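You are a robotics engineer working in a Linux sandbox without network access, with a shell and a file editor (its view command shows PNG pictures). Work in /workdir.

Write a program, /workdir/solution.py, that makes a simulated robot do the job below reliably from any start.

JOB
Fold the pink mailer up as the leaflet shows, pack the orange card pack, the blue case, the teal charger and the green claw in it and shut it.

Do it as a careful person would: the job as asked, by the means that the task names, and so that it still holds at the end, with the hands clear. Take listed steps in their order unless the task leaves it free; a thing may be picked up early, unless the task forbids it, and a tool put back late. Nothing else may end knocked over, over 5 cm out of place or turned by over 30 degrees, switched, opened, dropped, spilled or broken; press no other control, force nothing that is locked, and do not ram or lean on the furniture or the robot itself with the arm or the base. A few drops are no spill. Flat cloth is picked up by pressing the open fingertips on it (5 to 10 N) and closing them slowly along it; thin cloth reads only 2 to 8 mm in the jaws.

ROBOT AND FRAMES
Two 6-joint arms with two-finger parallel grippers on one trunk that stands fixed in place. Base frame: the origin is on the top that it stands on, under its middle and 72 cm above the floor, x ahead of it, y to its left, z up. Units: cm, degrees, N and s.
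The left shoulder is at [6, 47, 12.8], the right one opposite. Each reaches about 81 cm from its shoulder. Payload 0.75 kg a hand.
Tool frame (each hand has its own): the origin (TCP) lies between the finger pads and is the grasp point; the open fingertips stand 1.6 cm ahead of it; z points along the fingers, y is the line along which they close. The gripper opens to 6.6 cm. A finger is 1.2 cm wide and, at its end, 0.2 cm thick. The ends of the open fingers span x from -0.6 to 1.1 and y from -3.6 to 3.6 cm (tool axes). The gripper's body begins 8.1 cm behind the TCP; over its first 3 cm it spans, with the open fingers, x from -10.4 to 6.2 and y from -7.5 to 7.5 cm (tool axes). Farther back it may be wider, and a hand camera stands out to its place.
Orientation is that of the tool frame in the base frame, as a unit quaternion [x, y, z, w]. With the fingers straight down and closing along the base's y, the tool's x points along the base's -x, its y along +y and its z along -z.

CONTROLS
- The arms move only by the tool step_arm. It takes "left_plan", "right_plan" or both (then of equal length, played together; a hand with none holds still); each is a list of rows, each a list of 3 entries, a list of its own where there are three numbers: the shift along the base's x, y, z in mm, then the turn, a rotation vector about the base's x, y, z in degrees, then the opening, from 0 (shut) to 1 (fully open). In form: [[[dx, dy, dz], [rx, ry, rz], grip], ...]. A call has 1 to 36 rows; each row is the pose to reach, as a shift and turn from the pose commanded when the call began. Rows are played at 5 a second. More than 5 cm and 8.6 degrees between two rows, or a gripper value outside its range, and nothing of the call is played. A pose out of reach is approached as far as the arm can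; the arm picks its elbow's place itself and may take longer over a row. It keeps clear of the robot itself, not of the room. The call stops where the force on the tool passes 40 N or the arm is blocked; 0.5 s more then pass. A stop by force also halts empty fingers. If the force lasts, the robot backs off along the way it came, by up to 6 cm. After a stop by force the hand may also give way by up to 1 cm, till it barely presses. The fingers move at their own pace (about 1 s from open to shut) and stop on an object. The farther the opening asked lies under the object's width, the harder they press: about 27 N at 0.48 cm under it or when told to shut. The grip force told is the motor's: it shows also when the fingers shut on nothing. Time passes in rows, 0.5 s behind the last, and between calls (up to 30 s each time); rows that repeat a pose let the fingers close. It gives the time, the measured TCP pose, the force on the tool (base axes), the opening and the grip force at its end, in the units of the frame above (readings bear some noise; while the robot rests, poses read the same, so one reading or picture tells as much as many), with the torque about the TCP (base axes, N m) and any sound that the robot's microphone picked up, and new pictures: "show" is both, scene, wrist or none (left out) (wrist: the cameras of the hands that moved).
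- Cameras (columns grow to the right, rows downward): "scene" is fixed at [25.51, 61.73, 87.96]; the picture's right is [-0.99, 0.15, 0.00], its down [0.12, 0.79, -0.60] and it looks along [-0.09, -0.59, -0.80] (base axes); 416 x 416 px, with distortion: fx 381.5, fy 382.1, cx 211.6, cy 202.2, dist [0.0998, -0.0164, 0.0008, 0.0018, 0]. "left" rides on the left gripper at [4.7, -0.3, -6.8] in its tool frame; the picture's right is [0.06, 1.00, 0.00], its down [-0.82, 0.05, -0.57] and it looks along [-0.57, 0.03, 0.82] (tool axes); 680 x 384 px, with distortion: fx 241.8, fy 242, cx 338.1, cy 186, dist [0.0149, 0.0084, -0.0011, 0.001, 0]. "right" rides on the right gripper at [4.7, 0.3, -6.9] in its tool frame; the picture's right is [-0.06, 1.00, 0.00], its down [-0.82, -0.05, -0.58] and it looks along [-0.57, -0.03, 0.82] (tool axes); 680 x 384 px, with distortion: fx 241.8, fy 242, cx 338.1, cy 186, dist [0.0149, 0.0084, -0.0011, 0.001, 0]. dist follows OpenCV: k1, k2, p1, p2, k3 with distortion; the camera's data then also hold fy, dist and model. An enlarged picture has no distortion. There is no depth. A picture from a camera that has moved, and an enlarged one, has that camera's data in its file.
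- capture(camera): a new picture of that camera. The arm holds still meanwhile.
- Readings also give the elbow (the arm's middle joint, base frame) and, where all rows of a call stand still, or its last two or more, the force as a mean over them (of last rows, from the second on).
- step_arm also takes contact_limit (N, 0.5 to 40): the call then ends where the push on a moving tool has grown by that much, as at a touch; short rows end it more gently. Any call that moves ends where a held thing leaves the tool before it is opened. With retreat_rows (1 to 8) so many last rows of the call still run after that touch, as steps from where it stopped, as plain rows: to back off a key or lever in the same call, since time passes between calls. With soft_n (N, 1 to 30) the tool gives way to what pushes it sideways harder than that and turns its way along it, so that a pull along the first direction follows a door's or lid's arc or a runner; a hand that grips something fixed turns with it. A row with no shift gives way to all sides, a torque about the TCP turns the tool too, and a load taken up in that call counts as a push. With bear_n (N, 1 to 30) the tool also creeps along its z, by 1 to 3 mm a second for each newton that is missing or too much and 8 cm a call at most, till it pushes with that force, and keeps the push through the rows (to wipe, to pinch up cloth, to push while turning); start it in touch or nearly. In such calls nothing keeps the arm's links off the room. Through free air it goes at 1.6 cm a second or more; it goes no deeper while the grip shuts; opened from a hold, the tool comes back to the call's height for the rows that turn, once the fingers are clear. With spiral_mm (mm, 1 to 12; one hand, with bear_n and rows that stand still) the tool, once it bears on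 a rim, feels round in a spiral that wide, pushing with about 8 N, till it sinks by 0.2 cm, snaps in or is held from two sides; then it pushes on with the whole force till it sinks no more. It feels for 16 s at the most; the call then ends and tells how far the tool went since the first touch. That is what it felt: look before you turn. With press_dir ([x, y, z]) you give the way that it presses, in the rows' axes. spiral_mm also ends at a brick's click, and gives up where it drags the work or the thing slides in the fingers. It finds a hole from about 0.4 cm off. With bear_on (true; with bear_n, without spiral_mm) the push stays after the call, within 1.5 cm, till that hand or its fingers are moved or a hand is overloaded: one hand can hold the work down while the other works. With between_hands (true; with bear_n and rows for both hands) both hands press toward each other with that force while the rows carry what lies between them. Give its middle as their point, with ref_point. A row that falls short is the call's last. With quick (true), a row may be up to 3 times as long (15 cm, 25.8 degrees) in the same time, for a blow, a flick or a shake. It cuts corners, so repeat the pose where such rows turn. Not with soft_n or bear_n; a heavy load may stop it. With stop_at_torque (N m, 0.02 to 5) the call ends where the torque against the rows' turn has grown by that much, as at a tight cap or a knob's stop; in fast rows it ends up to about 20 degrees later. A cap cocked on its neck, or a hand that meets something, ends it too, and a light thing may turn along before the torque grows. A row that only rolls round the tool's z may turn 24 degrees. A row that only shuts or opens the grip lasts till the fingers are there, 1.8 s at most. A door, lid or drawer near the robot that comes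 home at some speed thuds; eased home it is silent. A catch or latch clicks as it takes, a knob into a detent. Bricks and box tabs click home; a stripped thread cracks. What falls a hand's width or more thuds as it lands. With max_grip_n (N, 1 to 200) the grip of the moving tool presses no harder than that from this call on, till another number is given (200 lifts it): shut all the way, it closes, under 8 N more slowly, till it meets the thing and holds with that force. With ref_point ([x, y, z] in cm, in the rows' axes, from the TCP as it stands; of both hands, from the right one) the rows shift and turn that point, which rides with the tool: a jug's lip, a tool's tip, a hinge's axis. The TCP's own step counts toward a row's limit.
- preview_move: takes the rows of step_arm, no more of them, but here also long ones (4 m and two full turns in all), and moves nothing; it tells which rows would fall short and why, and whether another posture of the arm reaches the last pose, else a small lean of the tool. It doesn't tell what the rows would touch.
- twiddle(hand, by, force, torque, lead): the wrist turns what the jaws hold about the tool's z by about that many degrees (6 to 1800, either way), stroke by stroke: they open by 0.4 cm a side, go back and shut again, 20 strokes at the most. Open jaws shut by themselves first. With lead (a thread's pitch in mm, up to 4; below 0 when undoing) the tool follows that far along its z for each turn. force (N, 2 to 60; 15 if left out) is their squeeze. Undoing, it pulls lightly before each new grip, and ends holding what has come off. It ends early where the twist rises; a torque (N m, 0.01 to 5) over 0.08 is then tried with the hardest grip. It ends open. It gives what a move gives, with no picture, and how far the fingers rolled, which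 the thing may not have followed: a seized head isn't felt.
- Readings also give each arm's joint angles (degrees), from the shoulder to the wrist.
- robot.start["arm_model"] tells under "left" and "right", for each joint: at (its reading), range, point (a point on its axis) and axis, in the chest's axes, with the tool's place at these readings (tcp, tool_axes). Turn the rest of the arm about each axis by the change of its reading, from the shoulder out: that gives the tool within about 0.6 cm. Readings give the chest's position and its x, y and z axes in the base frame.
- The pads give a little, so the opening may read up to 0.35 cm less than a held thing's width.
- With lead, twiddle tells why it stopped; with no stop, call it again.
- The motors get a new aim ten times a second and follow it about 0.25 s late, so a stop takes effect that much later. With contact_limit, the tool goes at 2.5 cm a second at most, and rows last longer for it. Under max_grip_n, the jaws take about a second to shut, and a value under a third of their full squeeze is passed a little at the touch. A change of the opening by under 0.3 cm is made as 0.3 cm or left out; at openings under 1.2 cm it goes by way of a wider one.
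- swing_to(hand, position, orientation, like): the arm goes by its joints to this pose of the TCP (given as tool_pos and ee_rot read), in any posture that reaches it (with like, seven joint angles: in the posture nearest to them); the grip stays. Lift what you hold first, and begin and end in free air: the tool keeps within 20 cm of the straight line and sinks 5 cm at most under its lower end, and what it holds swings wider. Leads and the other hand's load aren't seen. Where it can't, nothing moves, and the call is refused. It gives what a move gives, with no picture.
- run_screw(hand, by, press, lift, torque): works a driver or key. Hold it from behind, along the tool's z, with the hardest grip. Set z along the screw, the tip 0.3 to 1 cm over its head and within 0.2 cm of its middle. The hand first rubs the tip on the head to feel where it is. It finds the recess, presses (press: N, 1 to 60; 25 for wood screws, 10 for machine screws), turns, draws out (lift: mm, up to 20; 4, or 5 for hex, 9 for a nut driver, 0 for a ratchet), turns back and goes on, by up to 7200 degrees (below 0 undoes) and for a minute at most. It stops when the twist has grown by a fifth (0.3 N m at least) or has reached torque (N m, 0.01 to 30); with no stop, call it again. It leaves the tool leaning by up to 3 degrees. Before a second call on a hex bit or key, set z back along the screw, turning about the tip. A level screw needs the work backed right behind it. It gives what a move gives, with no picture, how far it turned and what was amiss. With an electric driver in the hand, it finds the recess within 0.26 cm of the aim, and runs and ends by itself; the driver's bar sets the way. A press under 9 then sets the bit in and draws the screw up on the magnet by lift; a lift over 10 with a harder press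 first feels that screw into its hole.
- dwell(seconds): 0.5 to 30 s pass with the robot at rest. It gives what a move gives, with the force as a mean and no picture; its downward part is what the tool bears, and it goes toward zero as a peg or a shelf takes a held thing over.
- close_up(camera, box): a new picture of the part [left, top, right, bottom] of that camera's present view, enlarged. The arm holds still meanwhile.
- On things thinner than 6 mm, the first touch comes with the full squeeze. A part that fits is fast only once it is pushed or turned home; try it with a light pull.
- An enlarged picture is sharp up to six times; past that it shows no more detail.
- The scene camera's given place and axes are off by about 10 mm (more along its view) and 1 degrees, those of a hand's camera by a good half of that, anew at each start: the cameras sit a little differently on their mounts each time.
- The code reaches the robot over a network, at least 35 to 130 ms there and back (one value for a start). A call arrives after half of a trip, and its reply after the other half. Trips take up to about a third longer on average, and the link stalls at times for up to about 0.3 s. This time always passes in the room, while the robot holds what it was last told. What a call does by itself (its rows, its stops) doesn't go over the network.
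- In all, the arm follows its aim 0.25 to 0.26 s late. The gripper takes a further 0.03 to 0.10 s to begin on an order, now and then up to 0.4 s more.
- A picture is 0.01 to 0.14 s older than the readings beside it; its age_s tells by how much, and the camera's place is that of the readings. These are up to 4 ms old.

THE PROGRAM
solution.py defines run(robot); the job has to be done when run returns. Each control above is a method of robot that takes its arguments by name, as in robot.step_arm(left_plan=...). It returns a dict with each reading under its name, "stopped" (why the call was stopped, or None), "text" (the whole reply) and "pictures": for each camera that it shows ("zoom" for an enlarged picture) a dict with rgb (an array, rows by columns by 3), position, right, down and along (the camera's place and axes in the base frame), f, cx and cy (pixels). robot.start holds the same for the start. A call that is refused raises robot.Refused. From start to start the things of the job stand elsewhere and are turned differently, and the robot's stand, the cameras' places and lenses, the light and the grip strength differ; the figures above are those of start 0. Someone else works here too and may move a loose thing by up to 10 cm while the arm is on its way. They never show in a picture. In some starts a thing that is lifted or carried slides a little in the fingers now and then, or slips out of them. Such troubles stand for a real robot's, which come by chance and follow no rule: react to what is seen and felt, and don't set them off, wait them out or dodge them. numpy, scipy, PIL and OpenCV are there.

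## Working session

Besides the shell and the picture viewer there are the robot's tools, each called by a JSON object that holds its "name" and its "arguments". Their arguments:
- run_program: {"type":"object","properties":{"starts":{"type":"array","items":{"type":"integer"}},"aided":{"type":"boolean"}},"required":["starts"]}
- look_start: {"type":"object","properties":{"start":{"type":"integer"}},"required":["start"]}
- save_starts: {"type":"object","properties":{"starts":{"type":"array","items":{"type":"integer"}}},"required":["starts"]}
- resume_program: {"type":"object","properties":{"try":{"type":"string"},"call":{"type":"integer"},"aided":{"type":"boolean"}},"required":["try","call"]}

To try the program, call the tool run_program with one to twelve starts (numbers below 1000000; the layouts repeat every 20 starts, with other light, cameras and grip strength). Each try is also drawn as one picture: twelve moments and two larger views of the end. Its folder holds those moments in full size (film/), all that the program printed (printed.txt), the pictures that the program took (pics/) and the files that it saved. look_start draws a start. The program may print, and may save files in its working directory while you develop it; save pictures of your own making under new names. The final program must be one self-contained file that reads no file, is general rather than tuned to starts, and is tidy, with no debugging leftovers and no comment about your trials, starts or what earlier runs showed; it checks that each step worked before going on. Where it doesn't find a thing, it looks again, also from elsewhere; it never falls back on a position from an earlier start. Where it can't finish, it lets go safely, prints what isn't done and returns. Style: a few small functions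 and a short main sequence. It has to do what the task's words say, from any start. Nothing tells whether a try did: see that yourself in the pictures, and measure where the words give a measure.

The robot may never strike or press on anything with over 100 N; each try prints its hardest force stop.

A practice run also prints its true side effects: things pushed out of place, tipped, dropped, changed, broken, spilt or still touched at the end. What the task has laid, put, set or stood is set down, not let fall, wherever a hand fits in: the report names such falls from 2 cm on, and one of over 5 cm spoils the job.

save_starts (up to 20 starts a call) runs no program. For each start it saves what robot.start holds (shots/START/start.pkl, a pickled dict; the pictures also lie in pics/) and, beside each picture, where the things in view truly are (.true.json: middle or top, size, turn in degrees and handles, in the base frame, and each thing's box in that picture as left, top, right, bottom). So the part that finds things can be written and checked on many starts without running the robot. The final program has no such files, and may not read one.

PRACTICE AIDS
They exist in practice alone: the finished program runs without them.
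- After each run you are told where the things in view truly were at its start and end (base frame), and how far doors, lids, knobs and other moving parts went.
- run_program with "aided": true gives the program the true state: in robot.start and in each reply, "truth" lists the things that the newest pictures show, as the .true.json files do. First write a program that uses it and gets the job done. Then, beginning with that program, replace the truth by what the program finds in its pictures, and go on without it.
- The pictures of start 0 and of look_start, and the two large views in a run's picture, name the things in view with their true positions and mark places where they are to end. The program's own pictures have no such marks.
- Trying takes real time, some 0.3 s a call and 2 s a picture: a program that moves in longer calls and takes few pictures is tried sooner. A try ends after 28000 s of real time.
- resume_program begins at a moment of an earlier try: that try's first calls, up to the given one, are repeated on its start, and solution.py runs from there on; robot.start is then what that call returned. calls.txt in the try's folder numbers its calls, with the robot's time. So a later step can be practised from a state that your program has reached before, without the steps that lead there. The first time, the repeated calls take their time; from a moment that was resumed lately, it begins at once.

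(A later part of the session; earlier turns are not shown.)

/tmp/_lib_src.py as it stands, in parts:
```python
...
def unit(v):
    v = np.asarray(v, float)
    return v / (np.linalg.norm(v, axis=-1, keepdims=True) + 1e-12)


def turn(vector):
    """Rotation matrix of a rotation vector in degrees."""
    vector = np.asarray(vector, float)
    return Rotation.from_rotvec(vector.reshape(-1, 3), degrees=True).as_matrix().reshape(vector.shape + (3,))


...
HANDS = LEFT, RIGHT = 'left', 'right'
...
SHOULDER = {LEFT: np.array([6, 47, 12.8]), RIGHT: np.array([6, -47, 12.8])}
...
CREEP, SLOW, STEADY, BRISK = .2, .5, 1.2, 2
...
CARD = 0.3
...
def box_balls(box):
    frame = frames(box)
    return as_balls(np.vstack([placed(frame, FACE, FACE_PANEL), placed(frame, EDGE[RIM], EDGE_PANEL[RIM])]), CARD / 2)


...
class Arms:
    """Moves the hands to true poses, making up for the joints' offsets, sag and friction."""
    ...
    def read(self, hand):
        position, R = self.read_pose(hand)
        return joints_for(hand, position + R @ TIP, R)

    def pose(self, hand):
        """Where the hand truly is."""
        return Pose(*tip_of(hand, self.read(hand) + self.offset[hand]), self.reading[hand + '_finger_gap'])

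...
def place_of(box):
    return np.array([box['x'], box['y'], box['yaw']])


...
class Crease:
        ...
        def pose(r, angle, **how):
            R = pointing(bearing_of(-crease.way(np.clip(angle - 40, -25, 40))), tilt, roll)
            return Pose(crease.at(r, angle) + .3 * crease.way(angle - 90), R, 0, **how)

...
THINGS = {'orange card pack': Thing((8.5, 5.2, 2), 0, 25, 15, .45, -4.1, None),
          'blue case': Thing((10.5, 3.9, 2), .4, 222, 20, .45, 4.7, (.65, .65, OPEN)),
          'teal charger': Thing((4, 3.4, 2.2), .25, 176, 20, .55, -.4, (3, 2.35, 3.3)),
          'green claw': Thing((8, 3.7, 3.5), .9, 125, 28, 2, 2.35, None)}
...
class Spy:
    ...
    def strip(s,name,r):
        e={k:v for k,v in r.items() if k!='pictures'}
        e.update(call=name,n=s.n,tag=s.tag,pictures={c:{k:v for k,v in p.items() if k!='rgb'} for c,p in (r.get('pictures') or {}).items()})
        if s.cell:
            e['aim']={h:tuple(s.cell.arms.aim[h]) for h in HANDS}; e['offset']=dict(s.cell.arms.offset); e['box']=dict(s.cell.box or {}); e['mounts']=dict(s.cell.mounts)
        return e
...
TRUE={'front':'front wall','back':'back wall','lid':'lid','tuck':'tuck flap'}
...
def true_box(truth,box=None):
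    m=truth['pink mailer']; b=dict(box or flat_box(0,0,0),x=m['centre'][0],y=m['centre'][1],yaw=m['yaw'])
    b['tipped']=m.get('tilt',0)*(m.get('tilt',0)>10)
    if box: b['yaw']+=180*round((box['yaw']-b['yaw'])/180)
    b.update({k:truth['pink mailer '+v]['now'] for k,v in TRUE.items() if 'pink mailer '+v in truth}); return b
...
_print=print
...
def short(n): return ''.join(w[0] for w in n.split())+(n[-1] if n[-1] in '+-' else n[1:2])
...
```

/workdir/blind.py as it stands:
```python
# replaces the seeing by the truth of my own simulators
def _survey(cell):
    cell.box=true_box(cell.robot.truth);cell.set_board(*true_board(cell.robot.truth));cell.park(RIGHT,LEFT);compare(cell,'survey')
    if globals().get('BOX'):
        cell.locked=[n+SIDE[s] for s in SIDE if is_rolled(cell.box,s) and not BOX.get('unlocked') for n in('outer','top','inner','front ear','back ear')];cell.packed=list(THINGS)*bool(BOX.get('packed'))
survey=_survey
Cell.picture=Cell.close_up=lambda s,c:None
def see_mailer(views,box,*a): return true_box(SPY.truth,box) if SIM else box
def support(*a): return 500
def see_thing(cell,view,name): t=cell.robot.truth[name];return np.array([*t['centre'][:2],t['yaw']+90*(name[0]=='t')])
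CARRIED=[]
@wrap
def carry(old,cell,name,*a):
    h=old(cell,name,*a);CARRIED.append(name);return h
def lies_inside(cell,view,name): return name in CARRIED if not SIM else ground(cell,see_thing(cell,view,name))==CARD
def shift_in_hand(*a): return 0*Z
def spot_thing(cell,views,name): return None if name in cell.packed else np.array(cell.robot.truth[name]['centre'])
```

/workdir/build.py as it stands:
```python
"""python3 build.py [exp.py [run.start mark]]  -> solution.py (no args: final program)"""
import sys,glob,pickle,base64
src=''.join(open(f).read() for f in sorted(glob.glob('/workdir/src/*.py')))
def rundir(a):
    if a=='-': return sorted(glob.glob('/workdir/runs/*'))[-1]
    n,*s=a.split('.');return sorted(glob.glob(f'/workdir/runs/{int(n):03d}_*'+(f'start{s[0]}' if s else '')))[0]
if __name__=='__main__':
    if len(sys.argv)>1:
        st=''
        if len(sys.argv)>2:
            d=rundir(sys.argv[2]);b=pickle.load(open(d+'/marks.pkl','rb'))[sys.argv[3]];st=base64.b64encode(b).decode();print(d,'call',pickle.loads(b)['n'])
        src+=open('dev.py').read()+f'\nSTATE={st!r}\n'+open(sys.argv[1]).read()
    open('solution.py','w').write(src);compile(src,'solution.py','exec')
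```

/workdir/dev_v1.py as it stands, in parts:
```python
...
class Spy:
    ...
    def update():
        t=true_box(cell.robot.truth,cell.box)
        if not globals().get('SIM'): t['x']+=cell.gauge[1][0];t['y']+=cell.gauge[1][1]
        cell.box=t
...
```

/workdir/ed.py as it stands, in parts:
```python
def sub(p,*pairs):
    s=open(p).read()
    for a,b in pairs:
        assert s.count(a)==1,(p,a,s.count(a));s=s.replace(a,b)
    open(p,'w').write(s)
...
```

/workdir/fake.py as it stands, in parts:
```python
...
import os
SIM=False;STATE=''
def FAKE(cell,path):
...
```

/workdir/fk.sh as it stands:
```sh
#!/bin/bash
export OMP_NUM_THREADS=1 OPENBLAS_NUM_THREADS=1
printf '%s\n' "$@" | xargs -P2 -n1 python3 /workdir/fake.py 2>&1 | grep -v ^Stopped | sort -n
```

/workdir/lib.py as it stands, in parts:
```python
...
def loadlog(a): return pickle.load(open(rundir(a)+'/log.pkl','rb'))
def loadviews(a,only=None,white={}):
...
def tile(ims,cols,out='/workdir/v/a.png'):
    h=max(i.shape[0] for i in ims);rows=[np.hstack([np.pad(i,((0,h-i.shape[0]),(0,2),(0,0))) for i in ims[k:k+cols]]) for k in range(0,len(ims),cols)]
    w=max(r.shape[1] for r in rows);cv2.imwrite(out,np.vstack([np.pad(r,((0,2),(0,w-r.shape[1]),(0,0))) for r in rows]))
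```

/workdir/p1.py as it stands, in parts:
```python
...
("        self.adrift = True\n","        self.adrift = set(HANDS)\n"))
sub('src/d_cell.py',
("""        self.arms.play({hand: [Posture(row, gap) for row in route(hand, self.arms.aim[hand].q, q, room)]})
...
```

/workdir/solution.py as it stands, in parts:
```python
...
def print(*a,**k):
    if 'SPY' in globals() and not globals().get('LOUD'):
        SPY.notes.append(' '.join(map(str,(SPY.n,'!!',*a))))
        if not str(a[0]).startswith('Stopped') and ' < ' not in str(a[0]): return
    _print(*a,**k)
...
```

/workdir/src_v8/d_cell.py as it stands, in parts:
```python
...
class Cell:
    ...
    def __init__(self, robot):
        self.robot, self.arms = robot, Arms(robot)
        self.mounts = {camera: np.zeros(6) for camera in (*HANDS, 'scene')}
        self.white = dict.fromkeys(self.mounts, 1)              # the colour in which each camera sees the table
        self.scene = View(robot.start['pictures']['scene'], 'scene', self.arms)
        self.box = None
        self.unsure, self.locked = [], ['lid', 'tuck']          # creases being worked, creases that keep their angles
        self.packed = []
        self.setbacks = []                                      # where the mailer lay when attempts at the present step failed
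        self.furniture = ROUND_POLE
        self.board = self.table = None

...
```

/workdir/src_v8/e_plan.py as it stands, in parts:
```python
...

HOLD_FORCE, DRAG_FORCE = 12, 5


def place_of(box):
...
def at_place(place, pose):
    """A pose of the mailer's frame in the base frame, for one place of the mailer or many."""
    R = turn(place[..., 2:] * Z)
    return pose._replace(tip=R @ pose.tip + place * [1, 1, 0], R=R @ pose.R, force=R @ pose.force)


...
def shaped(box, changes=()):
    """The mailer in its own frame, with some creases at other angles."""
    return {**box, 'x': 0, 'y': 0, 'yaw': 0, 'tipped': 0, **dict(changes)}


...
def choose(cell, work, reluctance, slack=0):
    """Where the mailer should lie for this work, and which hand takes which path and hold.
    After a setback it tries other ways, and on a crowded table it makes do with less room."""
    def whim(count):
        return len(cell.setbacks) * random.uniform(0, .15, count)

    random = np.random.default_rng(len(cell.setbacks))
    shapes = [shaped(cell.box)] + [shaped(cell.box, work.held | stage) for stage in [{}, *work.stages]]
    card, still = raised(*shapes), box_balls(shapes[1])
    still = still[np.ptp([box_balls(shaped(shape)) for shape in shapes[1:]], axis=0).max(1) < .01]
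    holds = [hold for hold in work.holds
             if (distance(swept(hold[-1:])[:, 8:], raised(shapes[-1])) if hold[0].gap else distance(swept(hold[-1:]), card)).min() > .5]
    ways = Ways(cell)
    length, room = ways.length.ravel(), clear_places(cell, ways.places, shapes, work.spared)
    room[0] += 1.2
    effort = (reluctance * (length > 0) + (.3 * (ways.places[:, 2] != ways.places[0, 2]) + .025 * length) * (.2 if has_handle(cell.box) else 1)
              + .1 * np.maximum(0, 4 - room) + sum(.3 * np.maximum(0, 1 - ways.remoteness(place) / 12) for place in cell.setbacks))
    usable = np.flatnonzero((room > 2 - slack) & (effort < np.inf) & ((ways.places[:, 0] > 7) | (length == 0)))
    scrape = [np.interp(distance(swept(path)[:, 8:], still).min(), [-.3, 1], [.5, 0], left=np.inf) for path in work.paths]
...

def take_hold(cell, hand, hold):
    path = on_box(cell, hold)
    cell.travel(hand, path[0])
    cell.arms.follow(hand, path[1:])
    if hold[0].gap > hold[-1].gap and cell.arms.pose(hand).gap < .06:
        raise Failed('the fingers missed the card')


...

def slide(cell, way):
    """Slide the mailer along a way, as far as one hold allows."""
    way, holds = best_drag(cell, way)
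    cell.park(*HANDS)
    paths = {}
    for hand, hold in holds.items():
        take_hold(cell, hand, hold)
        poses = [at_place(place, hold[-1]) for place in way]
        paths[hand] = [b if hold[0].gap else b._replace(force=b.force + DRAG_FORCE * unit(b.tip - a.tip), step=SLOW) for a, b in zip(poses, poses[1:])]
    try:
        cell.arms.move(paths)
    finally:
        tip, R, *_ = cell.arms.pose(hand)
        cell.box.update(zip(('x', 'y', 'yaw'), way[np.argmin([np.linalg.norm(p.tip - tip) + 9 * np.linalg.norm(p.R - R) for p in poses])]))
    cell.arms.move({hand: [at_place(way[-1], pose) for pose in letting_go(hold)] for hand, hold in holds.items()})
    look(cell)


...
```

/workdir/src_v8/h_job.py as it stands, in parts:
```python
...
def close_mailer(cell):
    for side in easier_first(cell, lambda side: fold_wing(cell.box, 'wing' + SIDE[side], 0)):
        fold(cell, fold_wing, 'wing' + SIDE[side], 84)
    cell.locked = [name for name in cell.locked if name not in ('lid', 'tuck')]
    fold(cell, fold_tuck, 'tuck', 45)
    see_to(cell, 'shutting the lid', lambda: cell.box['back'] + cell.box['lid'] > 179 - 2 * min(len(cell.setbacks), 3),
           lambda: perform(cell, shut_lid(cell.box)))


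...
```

```bash
cd /workdir && cat > t28.py <<'E'
"""t28.py RUN.START from to side: hands in the mailer's frame and true angles"""
exec(open('lib.py').read())
L=loadlog(sys.argv[1]);f=lambda v:' '.join('%.0f'%x for x in v);s=sys.argv[4];T={}
for e in L:
    T.update({t['name']:t for t in e.get('truth',[])})
    if int(sys.argv[2])<=e['n']<=int(sys.argv[3]) and e['call']=='step_arm':
        fresh={t['name'] for t in e.get('truth',[])};t=true_box(T,e['box']);R=turn(t['yaw']*Z)
        A=Arms.__new__(Arms);A.reading=e;A.offset=e['offset']
        _print(e['n'],*['|%s %s F%.0f g%.2f'%(h[0],' '.join('%.1f'%x for x in (A.pose(h).tip-[t['x'],t['y'],0])@R),e[h+'_wrist_force'][2],e[h+'_finger_gap']) for h in HANDS],'|',*[f'{short(k)}{t[k]:.0f}' for k in ('front','back','outer'+s,'top'+s,'inner'+s,'front ear'+s,'back ear'+s) if 'pink mailer '+TRUE[k] in fresh],'e',(place_of(e['box'])-place_of(t)).round(1),str(e.get('heard') or '').count('click') or '')
E
python3 t28.py 50.159 438 466 - ; echo; python3 t28.py 50.159 552 562 -; echo; python3 t28.py 50.179 381 391 -
```

```text
438 |l -43.0 -47.0 23.4 F2 g6.59 |r 10.2 4.0 3.6 F18 g0.19 | fr87 ba92 be-90 e [ 0.4 -0.2  0.1] 
440 |l -27.8 -0.6 0.9 F2 g0.00 |r 10.2 4.1 3.6 F18 g0.19 | fr87 ba92 t-0 i-0 e [ 0.4 -0.3  0.1] 
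441 |l -10.0 0.0 5.8 F6 g4.10 |r 10.2 4.1 3.6 F18 g0.19 | o-90 t-67 i-29 fe-90 be-90 e [ 0.5 -0.4  0.1] 
442 |l -10.6 -0.2 2.8 F1 g1.12 |r 10.2 4.1 3.6 F19 g0.19 | o-90 t-66 i-111 fe-90 be-90 e [ 0.5 -0.4  0.1] 
443 |l -10.6 -0.2 3.4 F-4 g0.83 |r 10.4 4.1 3.6 F21 g0.19 | o-90 t-64 i-116 fe-90 be-90 e [ 0.4 -0.5  0.1] 
444 |l -10.7 -0.3 2.8 F10 g0.83 |r 10.2 4.1 3.6 F18 g0.19 | o-90 t-64 i-116 fe-90 be-90 e [ 0.7 -0.6 -0.9] 
445 |l -10.6 -0.2 2.7 F24 g0.83 |r 10.2 4.2 3.6 F19 g0.19 | o-90 t-64 i-116 fe-90 be-90 e [ 0.7 -0.7 -0.9] 
446 |l -10.6 -0.2 2.7 F29 g0.83 |r 10.2 4.2 3.6 F18 g0.19 | o-90 t-64 i-116 fe-90 be-90 e [ 0.7 -0.7 -0.9] 
447 |l -10.6 -0.5 1.7 F9 g0.90 |r 10.2 4.2 3.6 F18 g0.19 | o-90 t-64 i-115 fe-90 be-90 e [ 0.7 -0.7 -0.9] 
448 |l -10.7 -0.8 0.2 F16 g0.93 |r 10.2 4.2 3.6 F17 g0.19 | o-90 t-64 i-116 fe-90 be-90 e [ 0.7 -0.7 -0.9] 
449 |l -10.4 -0.6 1.7 F-9 g2.43 |r 10.2 4.2 3.6 F19 g0.19 | o-90 t-58 i-110 fe-90 be-90 e [ 0.4 -0.5  1.1] 
450 |l -10.7 -0.5 1.9 F0 g0.80 |r 10.3 4.2 3.6 F21 g0.19 | o-90 t-59 i-121 fe-90 be-90 e [ 0.4 -0.5  1.1] 
451 |l -10.6 -0.7 1.7 F17 g0.83 |r 10.2 4.2 3.6 F18 g0.19 | o-90 t-59 i-120 fe-90 be-90 e [ 0.4 -0.5  1.1] 
452 |l -10.6 -0.7 1.7 F19 g0.83 |r 10.2 4.2 3.6 F19 g0.19 | o-90 t-60 i-120 fe-90 be-90 e [ 0.4 -0.5  1.1] 
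453 |l -10.7 -0.6 1.7 F16 g0.83 |r 10.2 4.2 3.6 F18 g0.19 | o-90 t-60 i-120 fe-90 be-90 e [ 0.5 -0.5  1.1] 
454 |l -10.6 -1.1 0.2 F19 g0.90 |r 10.2 4.1 3.6 F18 g0.19 | o-90 t-61 i-119 fe-90 be-90 e [ 0.5 -0.6  0.1] 
455 |l -10.4 -0.6 1.7 F-8 g2.37 |r 10.2 4.1 3.6 F19 g0.19 | o-90 t-56 i-112 fe-90 be-90 e [ 0.4 -0.5  1.1] 
456 |l -10.7 -0.5 2.1 F0 g0.86 |r 10.3 4.2 3.6 F20 g0.19 | o-90 t-57 i-122 fe-90 be-90 e [ 0.3 -0.5  2.1] 
457 |l -10.6 -0.5 1.9 F15 g0.86 |r 10.3 4.2 3.6 F18 g0.19 | o-90 t-60 i-120 fe-90 be-90 e [ 0.4 -0.6  1.1] 
458 |l -10.6 -0.6 1.9 F17 g0.86 |r 10.3 4.2 3.6 F19 g0.19 | o-90 t-61 i-119 fe-90 be-90 e [ 0.4 -0.6  1.1] 
459 |l -10.7 -0.8 1.4 F22 g0.86 |r 10.2 4.2 3.6 F19 g0.19 | o-90 t-61 i-118 fe-90 be-90 e [ 0.5 -0.6  1.1] 
460 |l -10.7 -1.0 1.1 F24 g0.86 |r 10.2 4.2 3.6 F18 g0.19 | o-90 t-62 i-118 fe-90 be-90 e [ 0.5 -0.6  1.1] 
461 |l -10.7 -1.2 0.5 F25 g0.90 |r 10.2 4.2 3.6 F18 g0.19 | o-90 t-63 i-117 fe-90 be-90 e [ 0.5 -0.6  1.1] 
462 |l -10.4 -0.5 1.7 F-8 g2.43 |r 10.3 4.1 3.6 F18 g0.19 | o-90 t-57 i-111 fe-90 be-90 e [ 0.4 -0.6  1.1] 
463 |l -10.7 -0.4 1.9 F-2 g0.80 |r 10.4 4.1 3.6 F21 g0.19 | o-90 t-58 i-121 fe-90 be-90 e [ 0.3 -0.6  1.1] 
464 |l -10.6 -0.6 1.6 F14 g0.83 |r 10.3 4.1 3.6 F18 g0.19 | o-90 t-59 i-120 fe-90 be-90 e [ 0.4 -0.6  1.1] 
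465 |l -10.6 -0.6 1.6 F17 g0.83 |r 10.3 4.1 3.6 F18 g0.19 | o-90 t-60 i-120 fe-90 be-90 e [ 0.4 -0.6  1.1] 
466 |l -10.7 -0.6 1.6 F0 g0.83 |r 10.3 4.1 3.6 F2 g0.19 | o-90 t-60 i-120 fe-90 be-90 e [ 0.4 -0.6  1.1] 

552 |l -41.9 -45.6 23.5 F0 g6.56 |r 10.2 4.1 3.5 F15 g0.19 | fr87 ba92 be-90 e [ 0.4 -0.3  0.6] 
554 |l -16.7 -1.2 8.1 F-0 g4.45 |r 10.2 4.1 3.5 F14 g0.19 | o-51 t-27 i-74 fe-88 be-90 e [ 0.4 -0.4  0.6] 
555 |l -10.4 -0.1 3.1 F1 g1.41 |r 10.2 4.2 3.6 F16 g0.19 | o-90 t-40 i-129 fe-90 be-90 e [ 0.5 -0.5  0.6] 
556 |l -10.6 -0.2 3.6 F-6 g0.90 |r 10.3 4.1 3.6 F18 g0.19 | o-90 t-53 i-124 fe-90 be-90 e [ 0.4 -0.5  0.6] 
557 |l -10.6 -0.2 3.0 F10 g0.83 |r 10.1 4.2 3.5 F16 g0.19 | o-90 t-58 i-121 fe-90 be-90 e [ 0.7 -0.7 -0.4] 
558 |l -10.6 -0.2 3.0 F24 g0.83 |r 10.1 4.2 3.5 F16 g0.19 | o-90 t-60 i-120 fe-90 be-90 e [ 0.7 -0.7 -0.4] 
559 |l -10.6 -0.2 3.0 F26 g0.83 |r 10.1 4.2 3.5 F16 g0.19 | o-90 t-60 i-119 fe-90 be-90 e [ 0.7 -0.7 -0.4] 
560 |l -10.6 -0.2 3.0 F18 g0.83 |r 10.1 4.2 3.5 F15 g0.19 | o-90 t-61 i-119 fe-90 be-90 e [ 0.7 -0.7 -0.4] 
561 |l -10.6 -0.2 3.0 F20 g0.83 |r 10.1 4.2 3.5 F16 g0.19 | o-90 t-61 i-119 fe-90 be-90 e [ 0.7 -0.7 -0.4] 
562 |l -10.5 0.1 2.2 F6 g2.43 |r 10.1 4.2 3.5 F15 g0.19 | o-90 t-51 i-116 fe-90 be-90 e [ 0.7 -0.7 -0.4] 

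381 |l -33.1 -33.5 23.4 F2 g6.60 |r 10.4 3.5 3.1 F12 g0.18 | fr87 ba88 be-90 e [0.2 0.1 0. ] 
383 |l -27.9 -1.0 0.9 F1 g0.00 |r 10.5 3.5 3.1 F12 g0.18 | fr87 ba89 t-0 i-0 e [0.2 0.1 0. ] 
384 |l -10.1 -0.5 4.9 F1 g4.14 |r 10.3 3.5 3.1 F12 g0.18 | o-90 t-98 i-9 fe-90 be-90 e [0.4 0.2 0. ] 
385 |l -10.5 -0.6 2.9 F1 g1.40 |r 10.4 3.4 3.0 F11 g0.18 | o-90 t-75 i-96 fe-90 be-90 e [0.3 0.2 0. ] 
386 |l -10.7 -0.6 3.3 F-7 g0.83 |r 10.4 3.4 3.0 F12 g0.18 | o-90 t-70 i-110 fe-90 be-90 e [0.3 0.2 0. ] 
387 |l -10.7 -0.7 3.0 F14 g0.85 |r 10.3 3.4 3.0 F10 g0.18 | o-90 t-70 i-110 fe-90 be-90 e [ 0.5  0.2 -1. ] 
388 |l -10.7 -0.7 2.9 F22 g0.85 |r 10.3 3.4 3.0 F10 g0.18 | o-90 t-71 i-109 fe-90 be-90 e [ 0.5  0.2 -1. ] 
389 |l -10.7 -0.7 2.9 F16 g0.85 |r 10.3 3.4 3.0 F10 g0.18 | o-90 t-72 i-108 fe-90 be-90 e [ 0.5  0.2 -1. ] 
390 |l -10.7 -0.6 2.9 F23 g0.85 |r 10.3 3.5 3.0 F9 g0.18 | o-90 t-77 i-103 fe-90 be-90 e [ 0.6  0.1 -1. ] 
391 |l -10.7 -0.7 2.8 F2 g0.85 |r 10.3 3.5 3.0 F2 g0.18 | o-90 t-81 i-100 fe-90 be-90 e [ 0.6  0.1 -1. ] 2
```

```bash
cd /workdir && python3 - <<'E'
from ed import *
sub('src/d_cell.py',("[], ['lid', 'tuck']          #","[], ['tuck']                 #"))
sub('src/h_job.py',("    cell.locked = [name for name in cell.locked if name not in ('lid', 'tuck')]\n","    cell.locked.remove('tuck')\n"))
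sub('src/e_plan.py',("""    still = still[np.ptp([box_balls(shaped(shape)) for shape in shapes[1:]], axis=0).max(1) < .01]
""","""    still = np.vstack([still[np.ptp([box_balls(shaped(shape)) for shape in shapes[1:]], axis=0).max(1) < .01], TABLE_TOP])
"""),("HOLD_FORCE, DRAG_FORCE = 12, 5\n","HOLD_FORCE, DRAG_FORCE = 12, 5\nTABLE_TOP = [0, 0, CARD - 1e4, 1e4]     # as a ball\n"),
("""        take_hold(cell, hand, hold)
        poses = [at_place(place, hold[-1]) for place in way]
        paths[hand] = [b if hold[0].gap else b._replace(force=b.force + DRAG_FORCE * unit(b.tip - a.tip), step=SLOW) for a, b in zip(poses, poses[1:])]
""","""        share = 1 if hold[0].gap else force_share(hand, at_place(way, hold[-1]).tip)
        hold = [pose._replace(force=share * pose.force) for pose in hold]
        take_hold(cell, hand, hold)
        poses = [at_place(place, hold[-1]) for place in way]
        paths[hand] = [b if hold[0].gap else b._replace(force=b.force + share * DRAG_FORCE * unit(b.tip - a.tip), step=SLOW) for a, b in zip(poses, poses[1:])]
"""),
('''def slide(cell, way):
''','''def force_share(hand, tips):
    """Close to the shoulder a hand has to press less, since the joints' friction adds much to its force reading there."""
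    return np.interp(np.linalg.norm((tips - SHOULDER[hand])[:, :2], axis=1).min(), [23, 32], [.45, 1])


def slide(cell, way):
'''))
E
cat build.py; echo "UNTIL='folding the front ear'" > e12.py; python3 build.py e12.py 50.143 63; head -2 runs/050_start142/notes.txt;  head -2 runs/050_start146/notes.txt; python3 no.py 50.146 | head -3; python3 t21.py 50.146 80 86
```

```text
"""python3 build.py [exp.py [run.start mark]]  -> solution.py (no args: final program)"""
import sys,glob,pickle,base64
src=''.join(open(f).read() for f in sorted(glob.glob('/workdir/src/*.py')))
def rundir(a):
    if a=='-': return sorted(glob.glob('/workdir/runs/*'))[-1]
    n,*s=a.split('.');return sorted(glob.glob(f'/workdir/runs/{int(n):03d}_*'+(f'start{s[0]}' if s else '')))[0]
if __name__=='__main__':
    if len(sys.argv)>1:
        st=''
        if len(sys.argv)>2:
            d=rundir(sys.argv[2]);b=pickle.load(open(d+'/marks.pkl','rb'))[sys.argv[3]];st=base64.b64encode(b).decode();print(d,'call',pickle.loads(b)['n'])
        src+=open('dev.py').read()+f'\nSTATE={st!r}\n'+open(sys.argv[1]).read()
    open('solution.py','w').write(src);compile(src,'solution.py','exec')
/workdir/runs/050_start143 call 63
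64 survey 19 -8 117 e 0.2 -0.2 -0
64 board [14.5 26.5  2. ] [14.  27.5  0. ]
64 survey 20 -19 7 e 0.5 0.1 0
64 board [ 43.5   9.  -44. ] [ 43.5   9.5 -45. ]
50.146  S64(20,-19,7) E0.5,0.1,0
64 FRONT: S(20,-17,27)lr#9 L76(20,-17,24) P0.38r0,173 <86 stopped in row 8 (right hand): the force on > L97 P0.83r1,173 L114 fr=22
114 FRONT: P0.30r2,319 L136 fr=87 fe+=-14? fe-=-12
81  |l 21.1 -14.4 0.2 F 1 -11 15 g0.0 |r 27.1 -27.7 5.5 F 3 -0 4 g6.6 | M 19 -17 0 y24 t0 
82 fr r |l 21.1 -14.4 0.2 F 0 -10 15 g0.0 |r 26.6 -26.8 3.2 F 4 -1 5 g6.6 | M 19 -17 0 y24 t0 
83 fr r |l 21.1 -14.4 0.2 F 2 -12 14 g0.0 |r 26.6 -26.6 2.9 F 3 -1 6 g6.6 | M 19 -17 0 y24 t0 
84 fr r |l 21.1 -14.4 0.2 F 1 -10 14 g0.0 |r 26.5 -26.6 2.7 F 0 -2 6 g6.6 | M 19 -17 0 y24 t0 
85 fr r |l 21.1 -14.4 0.2 F 1 -10 15 g0.0 |r 26.5 -26.6 2.7 F 1 -4 10 g6.6 | M 19 -17 0 y24 t0 
86 fr r |l 21.1 -14.4 0.2 F -2 7 1 g0.0 |r 26.3 -26.1 2.7 F -3 4 1 g6.5 q 13 9 136 54 63 -49 | M 19 -17 0 y24 t0 row 8 (right hand): t
```

{"name": "resume_program", "arguments": {"try": "050_start143", "call": 63, "aided": true}}

```text
start 143: the program ran to its end; ended at 565 s after 198 calls; force stops 0; side effects: none; picture: runs/051_start143/film.png
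truly, at the start (base frame, cm): pink mailer middle [18.5, -7.8, 0.2], turned 113.0 degrees; orange card pack middle [2.5, 27.5, 1.6], turned 94.0 degrees; pink mailer inside top [18.2, -7.9, 0.3], turned 113.0 degrees; blue case middle [11.1, 27.9, 1.6], turned 84.0 degrees; teal charger middle [25.9, 27.7, 1.7], turned 170.0 degrees; green claw middle [18.5, 27.0, 2.4], turned 98.0 degrees; pink mailer left inner wall middle [26.7, -27.0, 0.2], turned to 0.0 degrees (shut 90.0, open 0.0); pink mailer left wall top middle [25.4, -23.8, 0.2], turned to 0.0 degrees (shut 90.0, open 0.0); small work board middle [14.0, 27.5, 0.3], turned 90.0 degrees; pink mailer left outer wall middle [24.0, -20.6, 0.2], turned to 0.0 degrees (shut 90.0, open 0.0); pink mailer left front ear middle [32.7, -16.4, 0.2], turned to -0.0 degrees (shut 90.0, open 0.0); pink mailer left back ear middle [14.9, -24.0, 0.2], turned to 0.0 degrees (shut 90.0, open 0.0); pink mailer left lid wing middle [5.2, -26.5, 0.2], turned to 0.0 degrees (shut 90.0, open 0.0)
truly, at the end (base frame, cm): pink mailer middle [20.3, -9.8, 0.2], turned -124.0 degrees; orange card pack middle [2.5, 27.5, 1.6], turned 94.0 degrees; pink mailer inside top [20.7, -10.0, 0.3], turned -124.0 degrees; blue case middle [11.1, 27.9, 1.6], turned 84.0 degrees; teal charger middle [25.9, 27.7, 1.7], turned 170.0 degrees; green claw middle [18.5, 27.0, 2.4], turned 98.0 degrees; pink mailer right lid wing middle [27.0, -28.9, 8.9], turned to 0.6 degrees (shut 90.0, open 0.0); pink mailer right back ear middle [20.1, -22.3, 4.4], turned to 90.3 degrees (shut 90.0, open 0.0); pink mailer tuck flap middle [39.3, -22.7, 15.0], turned to 0.4 degrees (shut 90.0, open 0.0); pink mailer lid middle [33.7, -18.9, 8.8], turned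 to 0.0 degrees (shut 90.0, open 0.0); pink mailer left back ear middle [31.9, -5.0, 4.4], turned to 89.6 degrees (shut 90.0, open 0.0); pink mailer left front ear middle [21.7, 5.5, 3.1], turned to -10.5 degrees (shut 90.0, open 0.0); pink mailer front wall middle [14.6, -6.0, 3.3], turned to 85.8 degrees (shut 90.0, open 0.0); pink mailer left lid wing middle [40.5, -8.9, 8.9], turned to 0.4 degrees (shut 90.0, open 0.0); pink mailer back wall middle [27.8, -14.9, 2.3], turned to 42.3 degrees (shut 90.0, open 0.0); pink mailer left outer wall middle [28.2, 1.8, 0.2], turned to 0.2 degrees (shut 90.0, open 0.0)
truly, parts that move: pink mailer left inner wall turns from 90 (shut) to 0 (open) degrees: 0 at the start, 0 to 0 on the way, -0 at the end; pink mailer left wall top turns from 90 (shut) to 0 (open) degrees: 0 at the start, 0 to 0 on the way, -0 at the end; pink mailer left outer wall turns from 90 (shut) to 0 (open) degrees: 0 at the start, 0 to 0.2 on the way, 0.2 at the end; pink mailer left front ear turns from 90 (shut) to 0 (open) degrees: -0 at the start, -26.5 to 0.2 on the way, -10.5 at the end; pink mailer left back ear turns from 90 (shut) to 0 (open) degrees: 0 at the start, 0 to 151.7 on the way, 89.6 at the end; pink mailer left lid wing turns from 90 (shut) to 0 (open) degrees: 0 at the start, 0 to 0.5 on the way, 0.4 at the end; pink mailer front wall turns from 90 (shut) to 0 (open) degrees: 0 at the start, 0 to 146.1 on the way, 85.8 at the end; pink mailer right front ear turns from 90 (shut) to 0 (open) degrees: -0 at the start, -26.5 to 0.1 on the way, -10.5 at the end
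```

```bash
cd /workdir; python3 no.py 51.143; cat > an21.py <<'E'
"""pry strokes: distance from the shoulder and outcome"""
exec(open('/workdir/lib.py').read())
for d in sorted(glob.glob('runs/04[689]_start*')+glob.glob('runs/05*_start*')):
    r=d[6:8]+'.'+d.split('start')[1];L=loadlog(r);A=Arms.__new__(Arms)
    for e in L:
        if e.get('stopped') and 'force' in e['stopped'] and not e['tag'].startswith(('slide','ba ')):
            h=LEFT if '(left' in e['stopped'] else RIGHT;A.reading=e;A.offset=e['offset']
            _print(r,e['n'],e['tag'],h[0],round(np.hypot(*(A.pose(h).tip-SHOULDER[h])[:2])),end=' | ')
E
python3 an21.py
```

```text
51.143 
63 FRONT: S(21,-9,154)lr#9~-1.9 L75(21,-10,144) E0.4,0.4,1 P0.12l3,165 L91 fr=20
91 FRONT: S(21,-8,144)r#9 L102 P0.24l2,214 L124 fr=86 fe+=-11 fe-=-10
124 BACK EAR-: P0.11r0,156 L141 be-=22
141 BACK EAR-: P0.03r10,117 L163 be-=90
163 BACK EAR+: S(23,-19,44)r#21 L174 P0.06l3,130 L193 be+=22
193 BACK EAR+: S(21,-17,24)r#9 L204 P0.05l4,130 L226 be+=91
226 BACK: S(20,-9,-125)r#31 L239 P0.12r5,8 L261 ba=42
46.81 70 fr r l 61 | 46.86 84 fr r r 29 | 46.86 101 fr r r 29 | 46.86 118 fr r r 29 | 46.86 154 fr r r 32 | 46.98 102 be- r r 31 | 46.98 119 be- r r 31 | 48.100 186 be- r r 34 | 48.106 85 fr r r 29 | 48.106 107 fr r r 29 | 48.106 128 fr r l 63 | 48.109 582 gcr l l 55 | 49.114 351 laso r r 42 | 49.139 383 o- r r 20 | 49.139 403 o- r r 20 | 49.139 405 o- r r 20 | 50.146 86 fr r r 29 | 50.159 466 laso l l 62 | 50.159 530 laso l l 61 | 50.179 391 laso l l 55 | 
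```

```bash
cd /workdir && cat > an22.py <<'E'
exec(open('/workdir/lib.py').read())
rows=[]
for d in sorted(glob.glob('runs/04[89]_start*')+glob.glob('runs/05*_start*')):
    r=d[6:8]+'.'+d.split('start')[1];L=loadlog(r);A=Arms.__new__(Arms);N=[l.split() for l in open(d+'/notes.txt') if l.strip()]
    for a,b in zip(L,L[1:]):
        if b['call']=='step_arm' and a['call']=='step_arm' and b['tag'][:2] in('fr','be') and a['tag']==b['tag']:
            h=LEFT if b['tag'][-1]=='l' else RIGHT
            A.offset=b['offset'];A.reading=a;p=A.pose(h);A.reading=b;p2=A.pose(h)
            if p.gap>6 and p.tip[2]<3.2 and (b['stopped'] or p2.tip[2]>5): rows.append((round(np.hypot(*(p.tip-SHOULDER[h])[:2])),'X' if b['stopped'] else '',b['tag'][0]))
_print(' '.join('%d%s%s'%(a,c,b) for a,b,c in sorted(rows)))
E
python3 an22.py
```

```text
27b 27b 27b 27b 27b 27b 27f 28b 28f 29b 29b 29b 29b 29b 29b 29b 29b 29f 29f 29f 29f 29f 29f 29fX 29fX 29fX 29fX 30b 30b 30b 30b 30b 30f 30f 31b 31b 31b 31b 31b 31b 31f 31f 32b 32f 32f 32f 33b 33b 33f 33f 33f 33f 34b 34b 34b 34b 34b 34b 34b 34b 34f 34f 34f 34f 34f 34bX 35b 35f 35f 36b 36b 36b 38f 39f 41b 42b 42b 42b 43b 43b 45f 46f 47f 48f 49b 49f 50b 50b 50f 51f 52b 52b 52b 52b 52f 53b 53b 53f 54b 54b 54b 54b 54b 54f 54f 55b 55b 56b 56b 56b 56b 58b 58b 58b 58b 58f 59b 59b
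```

```bash
cd /workdir && sed -i "s/^SIM=False;STATE=''/SIM=False;STATE='';UNTIL=os.environ.get('UNTIL')/" fake.py && UNTIL='folding the front ear' timeout 560 ./fk.sh 19 14 16 9 2 13
```

```text
2 (19 -8 117) fr:[21 -10 147]~-2.1l0.1 fr:[21 -8 147]l0.2 be-:r0.1 be-:r0.0 be+:[23 -4 187]r0.1 be+:[19 -10 277]r0.4 ba:r0.1 | 164 calls 392 s, cpu 33
9 (14 -24 58) fr:[16 -22 78]r0.2 fr:r0.7 be+:[18 -24 68]l0.1 be+:l0.1 be-:[24 -12 128]r0.1 be-:r0.0 ba:[12 -16 238][12 -16 238]r1.4 | 166 calls 443 s, cpu 34
13 (24 -19 50) fr:[22 -19 50]r0.2 fr:r0.2 be+:l0.0 be+:[22 -23 50]l0.0 be-:[20 -19 20]r0.1 be-:r0.0 ba:[14 -11 -110]r0.2 | 158 calls 398 s, cpu 35
14 (14 -19 49) fr:[16 -23 79]~0.4r0.2 fr:[20 -25 79]r0.2 be+:l0.5 be+:[18 -21 79]l0.0 be-:[24 -11 129]r0.1 be-:[24 -9 129]r0.0 ba:r1.7 | 167 calls 429 s, cpu 34
16 (15 -21 37) fr:[17 -21 77]r0.2 fr:r0.5 be+:[17 -23 67]l0.1 be+:l0.0 be-:[25 -11 127]r0.1 be-:r0.0 ba:[13 -15 247][13 -17 252]r1.5 | 167 calls 432 s, cpu 35
19 (13 -28 59) fr:[15 -18 129][18 -25 94]r0.5 fr:[16 -23 94]r0.4 be+:[24 -25 54]l0.1 be+:[18 -9 154]r0.1 be-:[18 -11 154]r0.2 be-:[24 -15 154]r0.0 ba:[30 -11 214]r2.0 | 196 calls 529 s, cpu 41
```

```bash
cd /workdir && grep -h '!! packing\|!! making' runs/04[3-9]_*/notes.txt runs/050_*/notes.txt | cut -d' ' -f3- | cut -c1-90 | sort | uniq -c; grep -l 'slipped\|left the tool' runs/0*/notes.txt runs/0*/printed.txt 2>/dev/null | head -20; cat > an23.py <<'E'
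"""moves of things by someone else, slides and slips"""
exec(open('/workdir/lib.py').read())
for d in sorted(glob.glob('runs/04[3-9]_start*')+glob.glob('runs/05*_start*')):
    r=d[6:8]+'.'+d.split('start')[1]
    try: L=loadlog(r)
    except Exception: continue
    last={};o=[]
    for e in L:
        if e.get('stopped') and 'left the tool' in e['stopped'] and e['box'].get('outer+',0)>80 and e['box'].get('outer-',0)>80: o.append('%d LEFT(%s)'%(e['n'],e['tag']))
        if 'thud' in str(e.get('heard')): o.append('%d thud'%e['n'])
        for t in e.get('truth',[]):
            if t['name'] in THINGS:
                c=np.array(t['centre']);p=last.get(t['name'])
                if p is not None and np.linalg.norm(c-p)>1.5 and min(np.linalg.norm(np.array(e[h+'_tool_pos'])-c) for h in HANDS if h+'_tool_pos' in e or 0)>6 if 'left_tool_pos' in e else 0:
                    if np.linalg.norm(c[:2]-place_of(e['box'])[:2])>22 and np.linalg.norm(p[:2]-place_of(e['box'])[:2])>15: o.append('%d %s moved %.0f'%(e['n'],t['name'][0],np.linalg.norm(c-p)))
                last[t['name']]=c
    if o: _print(r,*o,end=' | ')
E
python3 an23.py
```

```text
      9 packing the blue case: a pose is out of reach
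      1 packing the blue case: stopped in row 12 (left hand): the arm was blocked (upper arm on so
      1 packing the blue case: stopped in row 13 (left hand): the arm was blocked (upper arm on so
      1 packing the blue case: stopped in row 14 (left hand): the force on the tool passed its lim
      1 packing the blue case: stopped in row 7 (left hand): the held thing left the tool; the com
      6 packing the blue case: the blue case could not be picked up
      1 packing the green claw: stopped in row 30 (left hand): the held thing left the tool; the c
      8 packing the green claw: the green claw could not be picked up
      1 packing the orange card pack: stopped in row 14 (left hand): the arm was blocked (upper ar
      2 packing the teal charger: the teal charger could not be picked up
runs/041_start22/notes.txt
runs/041_start24/notes.txt
runs/044_start61/notes.txt
runs/044_start62/notes.txt
runs/044_start63/notes.txt
runs/044_start68/notes.txt
runs/044_start69/notes.txt
runs/044_start78/notes.txt
runs/034_start10/printed.txt
runs/038_start10/printed.txt
43.40 404 b moved 2 404 t moved 4 404 g moved 3 | 43.46 443 o moved 3 | 44.68 472 LEFT() 472 thud 472 b moved 8 581 LEFT(gcr l) | 46.81 358 thud | 46.85 207 o moved 2 207 b moved 2 | 46.94 469 t moved 7 | 46.98 651 o moved 3 651 b moved 6 651 t moved 4 651 g moved 5 | 48.100 692 LEFT(li l) | 48.101 712 o moved 4 712 t moved 6 712 g moved 8 | 48.105 681 o moved 2 681 b moved 6 681 t moved 4 681 g moved 5 | 48.106 775 o moved 2 775 b moved 4 775 t moved 2 775 g moved 3 | 48.107 556 g moved 7 660 o moved 2 660 b moved 4 660 t moved 2 660 g moved 3 | 48.109 322 o moved 3 | 48.111 683 o moved 3 683 b moved 8 683 t moved 5 683 g moved 6 721 LEFT(li r) | 48.117 662 o moved 2 662 b moved 4 662 t moved 2 662 g moved 3 |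 49.104 704 o moved 5 704 t moved 6 704 g moved 8 | 49.116 658 o moved 4 658 b moved 8 658 t moved 5 658 g moved 6 | 49.125 785 LEFT(li r) | 49.129 334 b moved 3 | 50.145 583 g moved 9 676 o moved 4 676 b moved 9 676 t moved 5 676 g moved 7 | 50.146 739 o moved 2 739 b moved 4 739 t moved 2 739 g moved 3 | 50.154 583 thud | 50.156 523 LEFT(bcl l) | 50.158 271 o moved 3 671 o moved 2 671 b moved 4 671 t moved 2 671 g moved 3 | 
```

```bash
cd /workdir && cat t18.py; python3 no.py 50.154 | grep -A1 'GREEN'; python3 t18.py 50.154 574 586 right 'green claw'; python3 t18.py 50.156 519 526 left 'blue case'; python3 - <<'E'
exec(open('/workdir/lib.py').read())
for r,n in ('50.154',583),('46.81',358):
    e=[e for e in loadlog(r) if e['n']==n][0];_print(r,e['tag'],e['heard'])
E
```

```text
exec(open('lib.py').read())
L=loadlog(sys.argv[1])
for e in L:
    if int(sys.argv[2])<=e['n']<=int(sys.argv[3]):
        h=sys.argv[4]
        t=[t for t in e.get('truth',[]) if t['name'].startswith(sys.argv[5])]
        _print(e['n'],e['call'][:5],e.get(h+'_tool_pos'),e.get(h+'_finger_gap'),e.get(h+'_grasp_force'),(e.get('stopped') or '')[:50],[(x['centre'],x['yaw'],x['tilt']) for x in t])
569 GREEN CLAW: P0.11l2, put r 37 7 tilt24 P0.00l1, L606 {o -5.9 0.8 1.3 86 t0|b 6.9 0.8 1.3 92 t0|t -1.5 1.7 1.4 176 t0|g 2.6 0.7 2.1 88 t23}
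606 WING+: S(18,-11,57)r#15 L615 P0.45l3,3 L636 w+=90
574 captu None None None  [([42.8, 2.5, 2.3], 53.0, 0)]
575 step_ [39.89, 0.28, 13.14] 6.46 0.0  [([42.8, 2.5, 2.3], 53.0, 0)]
576 step_ [41.39, 2.41, 7.14] 5.86 0.1  [([42.8, 2.5, 2.3], 53.0, 0)]
577 captu None None None  [([42.8, 2.5, 2.3], 53.0, 0)]
578 step_ [41.9, 3.19, 11.92] 3.46 23.9  [([42.6, 2.6, 9.4], 53.0, 6)]
579 step_ [41.92, 3.23, 12.31] 3.46 24.1  [([42.6, 2.7, 9.8], 53.0, 6)]
580 step_ [36.74, 8.3, 11.89] 3.46 24.2  [([37.4, 7.7, 9.4], 72.0, 6)]
581 step_ [36.7, 8.0, 4.78] 5.88 0.4  [([38.4, 7.1, 2.4], 74.0, 3)]
582 step_ [35.6, 4.53, 12.94] 6.46 0.0  [([37.6, 3.7, 10.5], 71.0, 4)]
583 step_ [33.04, -46.65, 25.32] 6.46 0.1  [([37.1, 3.6, 2.4], 69.0, 23)]
584 step_ [32.94, -46.74, 25.27] 6.46 0.0  [([37.1, 3.6, 2.4], 69.0, 23)]
585 captu None None None  [([37.1, 3.6, 2.4], 69.0, 23)]
586 step_ [32.81, -46.78, 25.23] 6.46 0.2  [([37.1, 3.6, 2.4], 69.0, 23)]
519 captu None None None  [([38.2, 8.3, 1.6], 39.0, 0)]
520 step_ [39.33, 9.63, 12.03] 6.6 0.0  [([38.2, 8.3, 1.6], 39.0, 0)]
521 step_ [38.66, 8.97, 5.43] 6.21 0.0  [([38.2, 8.3, 1.6], 39.0, 0)]
522 captu None None None  [([38.2, 8.3, 1.6], 39.0, 0)]
523 step_ [38.46, 8.83, 9.8] 2.39 0.1 stopped in row 32 (left hand): the held thing left [([38.0, 8.2, 1.6], 39.0, 0)]
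524 step_ [38.46, 8.83, 9.78] 2.39 0.0  [([38.0, 8.2, 1.6], 39.0, 0)]
525 step_ [38.45, 8.87, 9.64] 2.39 0.0  [([38.0, 8.2, 1.6], 39.0, 0)]
526 step_ [38.94, 9.48, 16.12] 2.39 0.1  [([38.0, 8.2, 1.6], 39.0, 0)]
50.154 gcr r thud
46.81  thud
```

```bash
cd /workdir && cat > an24.py <<'E'
"""claw grips: gap, place in the tool frame, tilt after release"""
exec(open('/workdir/lib.py').read())
for d in sorted(glob.glob('runs/04[689]_start*')+glob.glob('runs/05*_start*')):
    r=d[6:8]+'.'+d.split('start')[1];L=[e for e in loadlog(r) if e['call']=='step_arm'];A=Arms.__new__(Arms);o=[]
    for i,(a,b) in enumerate(zip(L,L[1:])):
        for h in HANDS:
            t=[t for t in a.get('truth',[]) if t['name']=='green claw']
            if t and a['tag'].startswith('gcr') and a[h+'_grasp_force']>3 and a[h+'_finger_gap']>1.5 and b[h+'_grasp_force']<3:
                A.reading=a;A.offset=a['offset'];p=A.pose(h);t2=[t for e in L[i+1:i+4] for t in e.get('truth',[]) if t['name']=='green claw']
                o.append('g%.2f (%.1f %.1f) t%d>%s'%(p.gap,*((t[0]['centre']-p.tip)@p.R)[[0,2]],t[0]['tilt'],','.join('%d'%x['tilt']+('!' if x['centre'][2]>3 else '') for x in t2[:2])))
    if o: _print(r[3:],*o,end=' | ')
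E
python3 an24.py; python3 - <<'E'
exec(open('/workdir/lib.py').read())
V=loadviews('50.154',only=[577]);W=loadviews('50.154',only=range(587,600))
tile([cv2.resize(v.rgb[40:340,170:510,::-1].astype('u1'),None,fx=1.2,fy=1.2) for v in V+[w for w in W if w.camera=='left'][-3:-1]],3)
E
```

```text
82 g3.37 (0.4 0.2) t1>0,0 | 83 g3.38 (0.5 0.1) t1>1,1 | 84 g3.38 (-0.4 0.2) t1>0,0 | 94 g3.53 (0.1 -0.1) t4>0,0 | 96 g3.49 (0.8 0.3) t1>0,0 | 98 g3.33 (-0.6 0.1) t1>23,23 | 99 g3.49 (-0.1 0.3) t0>0,0 | 100 g3.46 (-0.0 0.2) t0>0,0 | 101 g3.51 (-0.1 0.1) t1>0,0 | 103 g3.33 (0.2 0.1) t1>4,4 | 105 g3.55 (0.4 -0.0) t3>0,0 | 106 g3.43 (-0.2 0.4) t8>5,5 | 107 g3.33 (-0.2 0.0) t0>0,0 | 110 g3.40 (-0.3 0.2) t2>10,10 | 111 g3.35 (-0.5 0.1) t0>0,0 | 112 g3.33 (-0.6 0.1) t0>0,0 | 113 g3.49 (0.2 0.3) t0>0,0 | 117 g3.51 (0.1 0.2) t1>0,0 | 102 g3.42 (0.1 0.3) t1>0,0 | 104 g3.54 (-0.4 0.3) t1>0,0 | 108 g3.48 (-0.1 0.2) t0>0,0 | 114 g3.37 (-0.3 0.0) t1>0,0 | 115 g3.47 (0.3 0.2) t2>23,23 | 116 g3.39 (0.1 0.2) t1>23,23 | 118 g3.33 (-0.6 0.1) t1>0,0 | 124 g3.43 (-0.0 0.2) t1>0,0 | 125 g3.53 (0.0 -0.1) t1>0,0 | 129 g3.48 (-0.8 0.0) t0>0,0 | 140 g3.38 (-0.2 0.2) t1>0,0 | 142 g3.41 (0.4 0.2) t1>2,2 | 143 g3.37 (0.4 0.2) t2>23,23 | 144 g3.52 (-0.2 0.3) t1>0,0 | 145 g3.66 (0.6 -0.2) t13>0,0 | 146 g3.33 (-0.0 0.2) t0>0,0 | 149 g3.55 (-0.8 -0.4) t2>0,0 | 154 g3.90 (-0.0 0.1) t18>23,23 | 156 g3.52 (-0.4 0.4) t2>0,0 | 158 g3.37 (-0.6 0.1) t1>7,7 | 179 g3.47 (-0.2 0.2) t1>0,0 | 
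```

View /workdir/v/a.png

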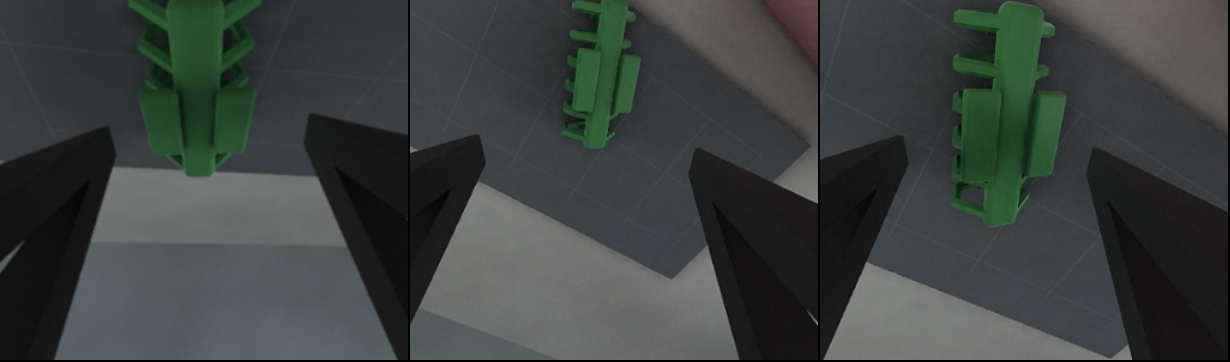

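```bash
cd /workdir && rm -rf src_v9 && cp -r src src_v9 && python3 build.py && python3 - <<'E'
import ast,re,collections
s=open('solution.py').read();t=ast.parse(s)
names=collections.Counter(re.findall(r'[A-Za-z_]\w*',s))
defs=[n.name for n in ast.walk(t) if isinstance(n,(ast.FunctionDef,ast.ClassDef))]+[x.id for n in t.body if isinstance(n,ast.Assign) for x in ast.walk(n) if isinstance(x,ast.Name) and isinstance(x.ctx,ast.Store)]+[a.asname or a.name for n in t.body if isinstance(n,(ast.Import,ast.ImportFrom)) for a in n.names]
print('unused',[d for d in defs if names[d]<2])
for f in ast.walk(t):
    if isinstance(f,ast.FunctionDef):
        st={x.id for x in ast.walk(f) if isinstance(x,ast.Name) and isinstance(x.ctx,ast.Store)};ld={x.id for x in ast.walk(f) if isinstance(x,ast.Name) and isinstance(x.ctx,ast.Load)}
        if st-ld-{'_'}: print(f.name,st-ld-{'_'})
print(max(map(len,s.split('\n'))),len(s.split('\n')),[w for w in('open(','pickle','truth','trial','debug') if w in s])
print(sorted(((f.end_lineno-f.lineno,f.name) for f in ast.walk(t) if isinstance(f,ast.FunctionDef)))[-6:])
E
```

```text
unused ['BRISK']
159 1995 []
[(23, 'pick_up'), (23, 'shut_lid'), (25, 'carry'), (25, 'roll_side'), (26, 'blank_panels'), (37, 'choose')]
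```

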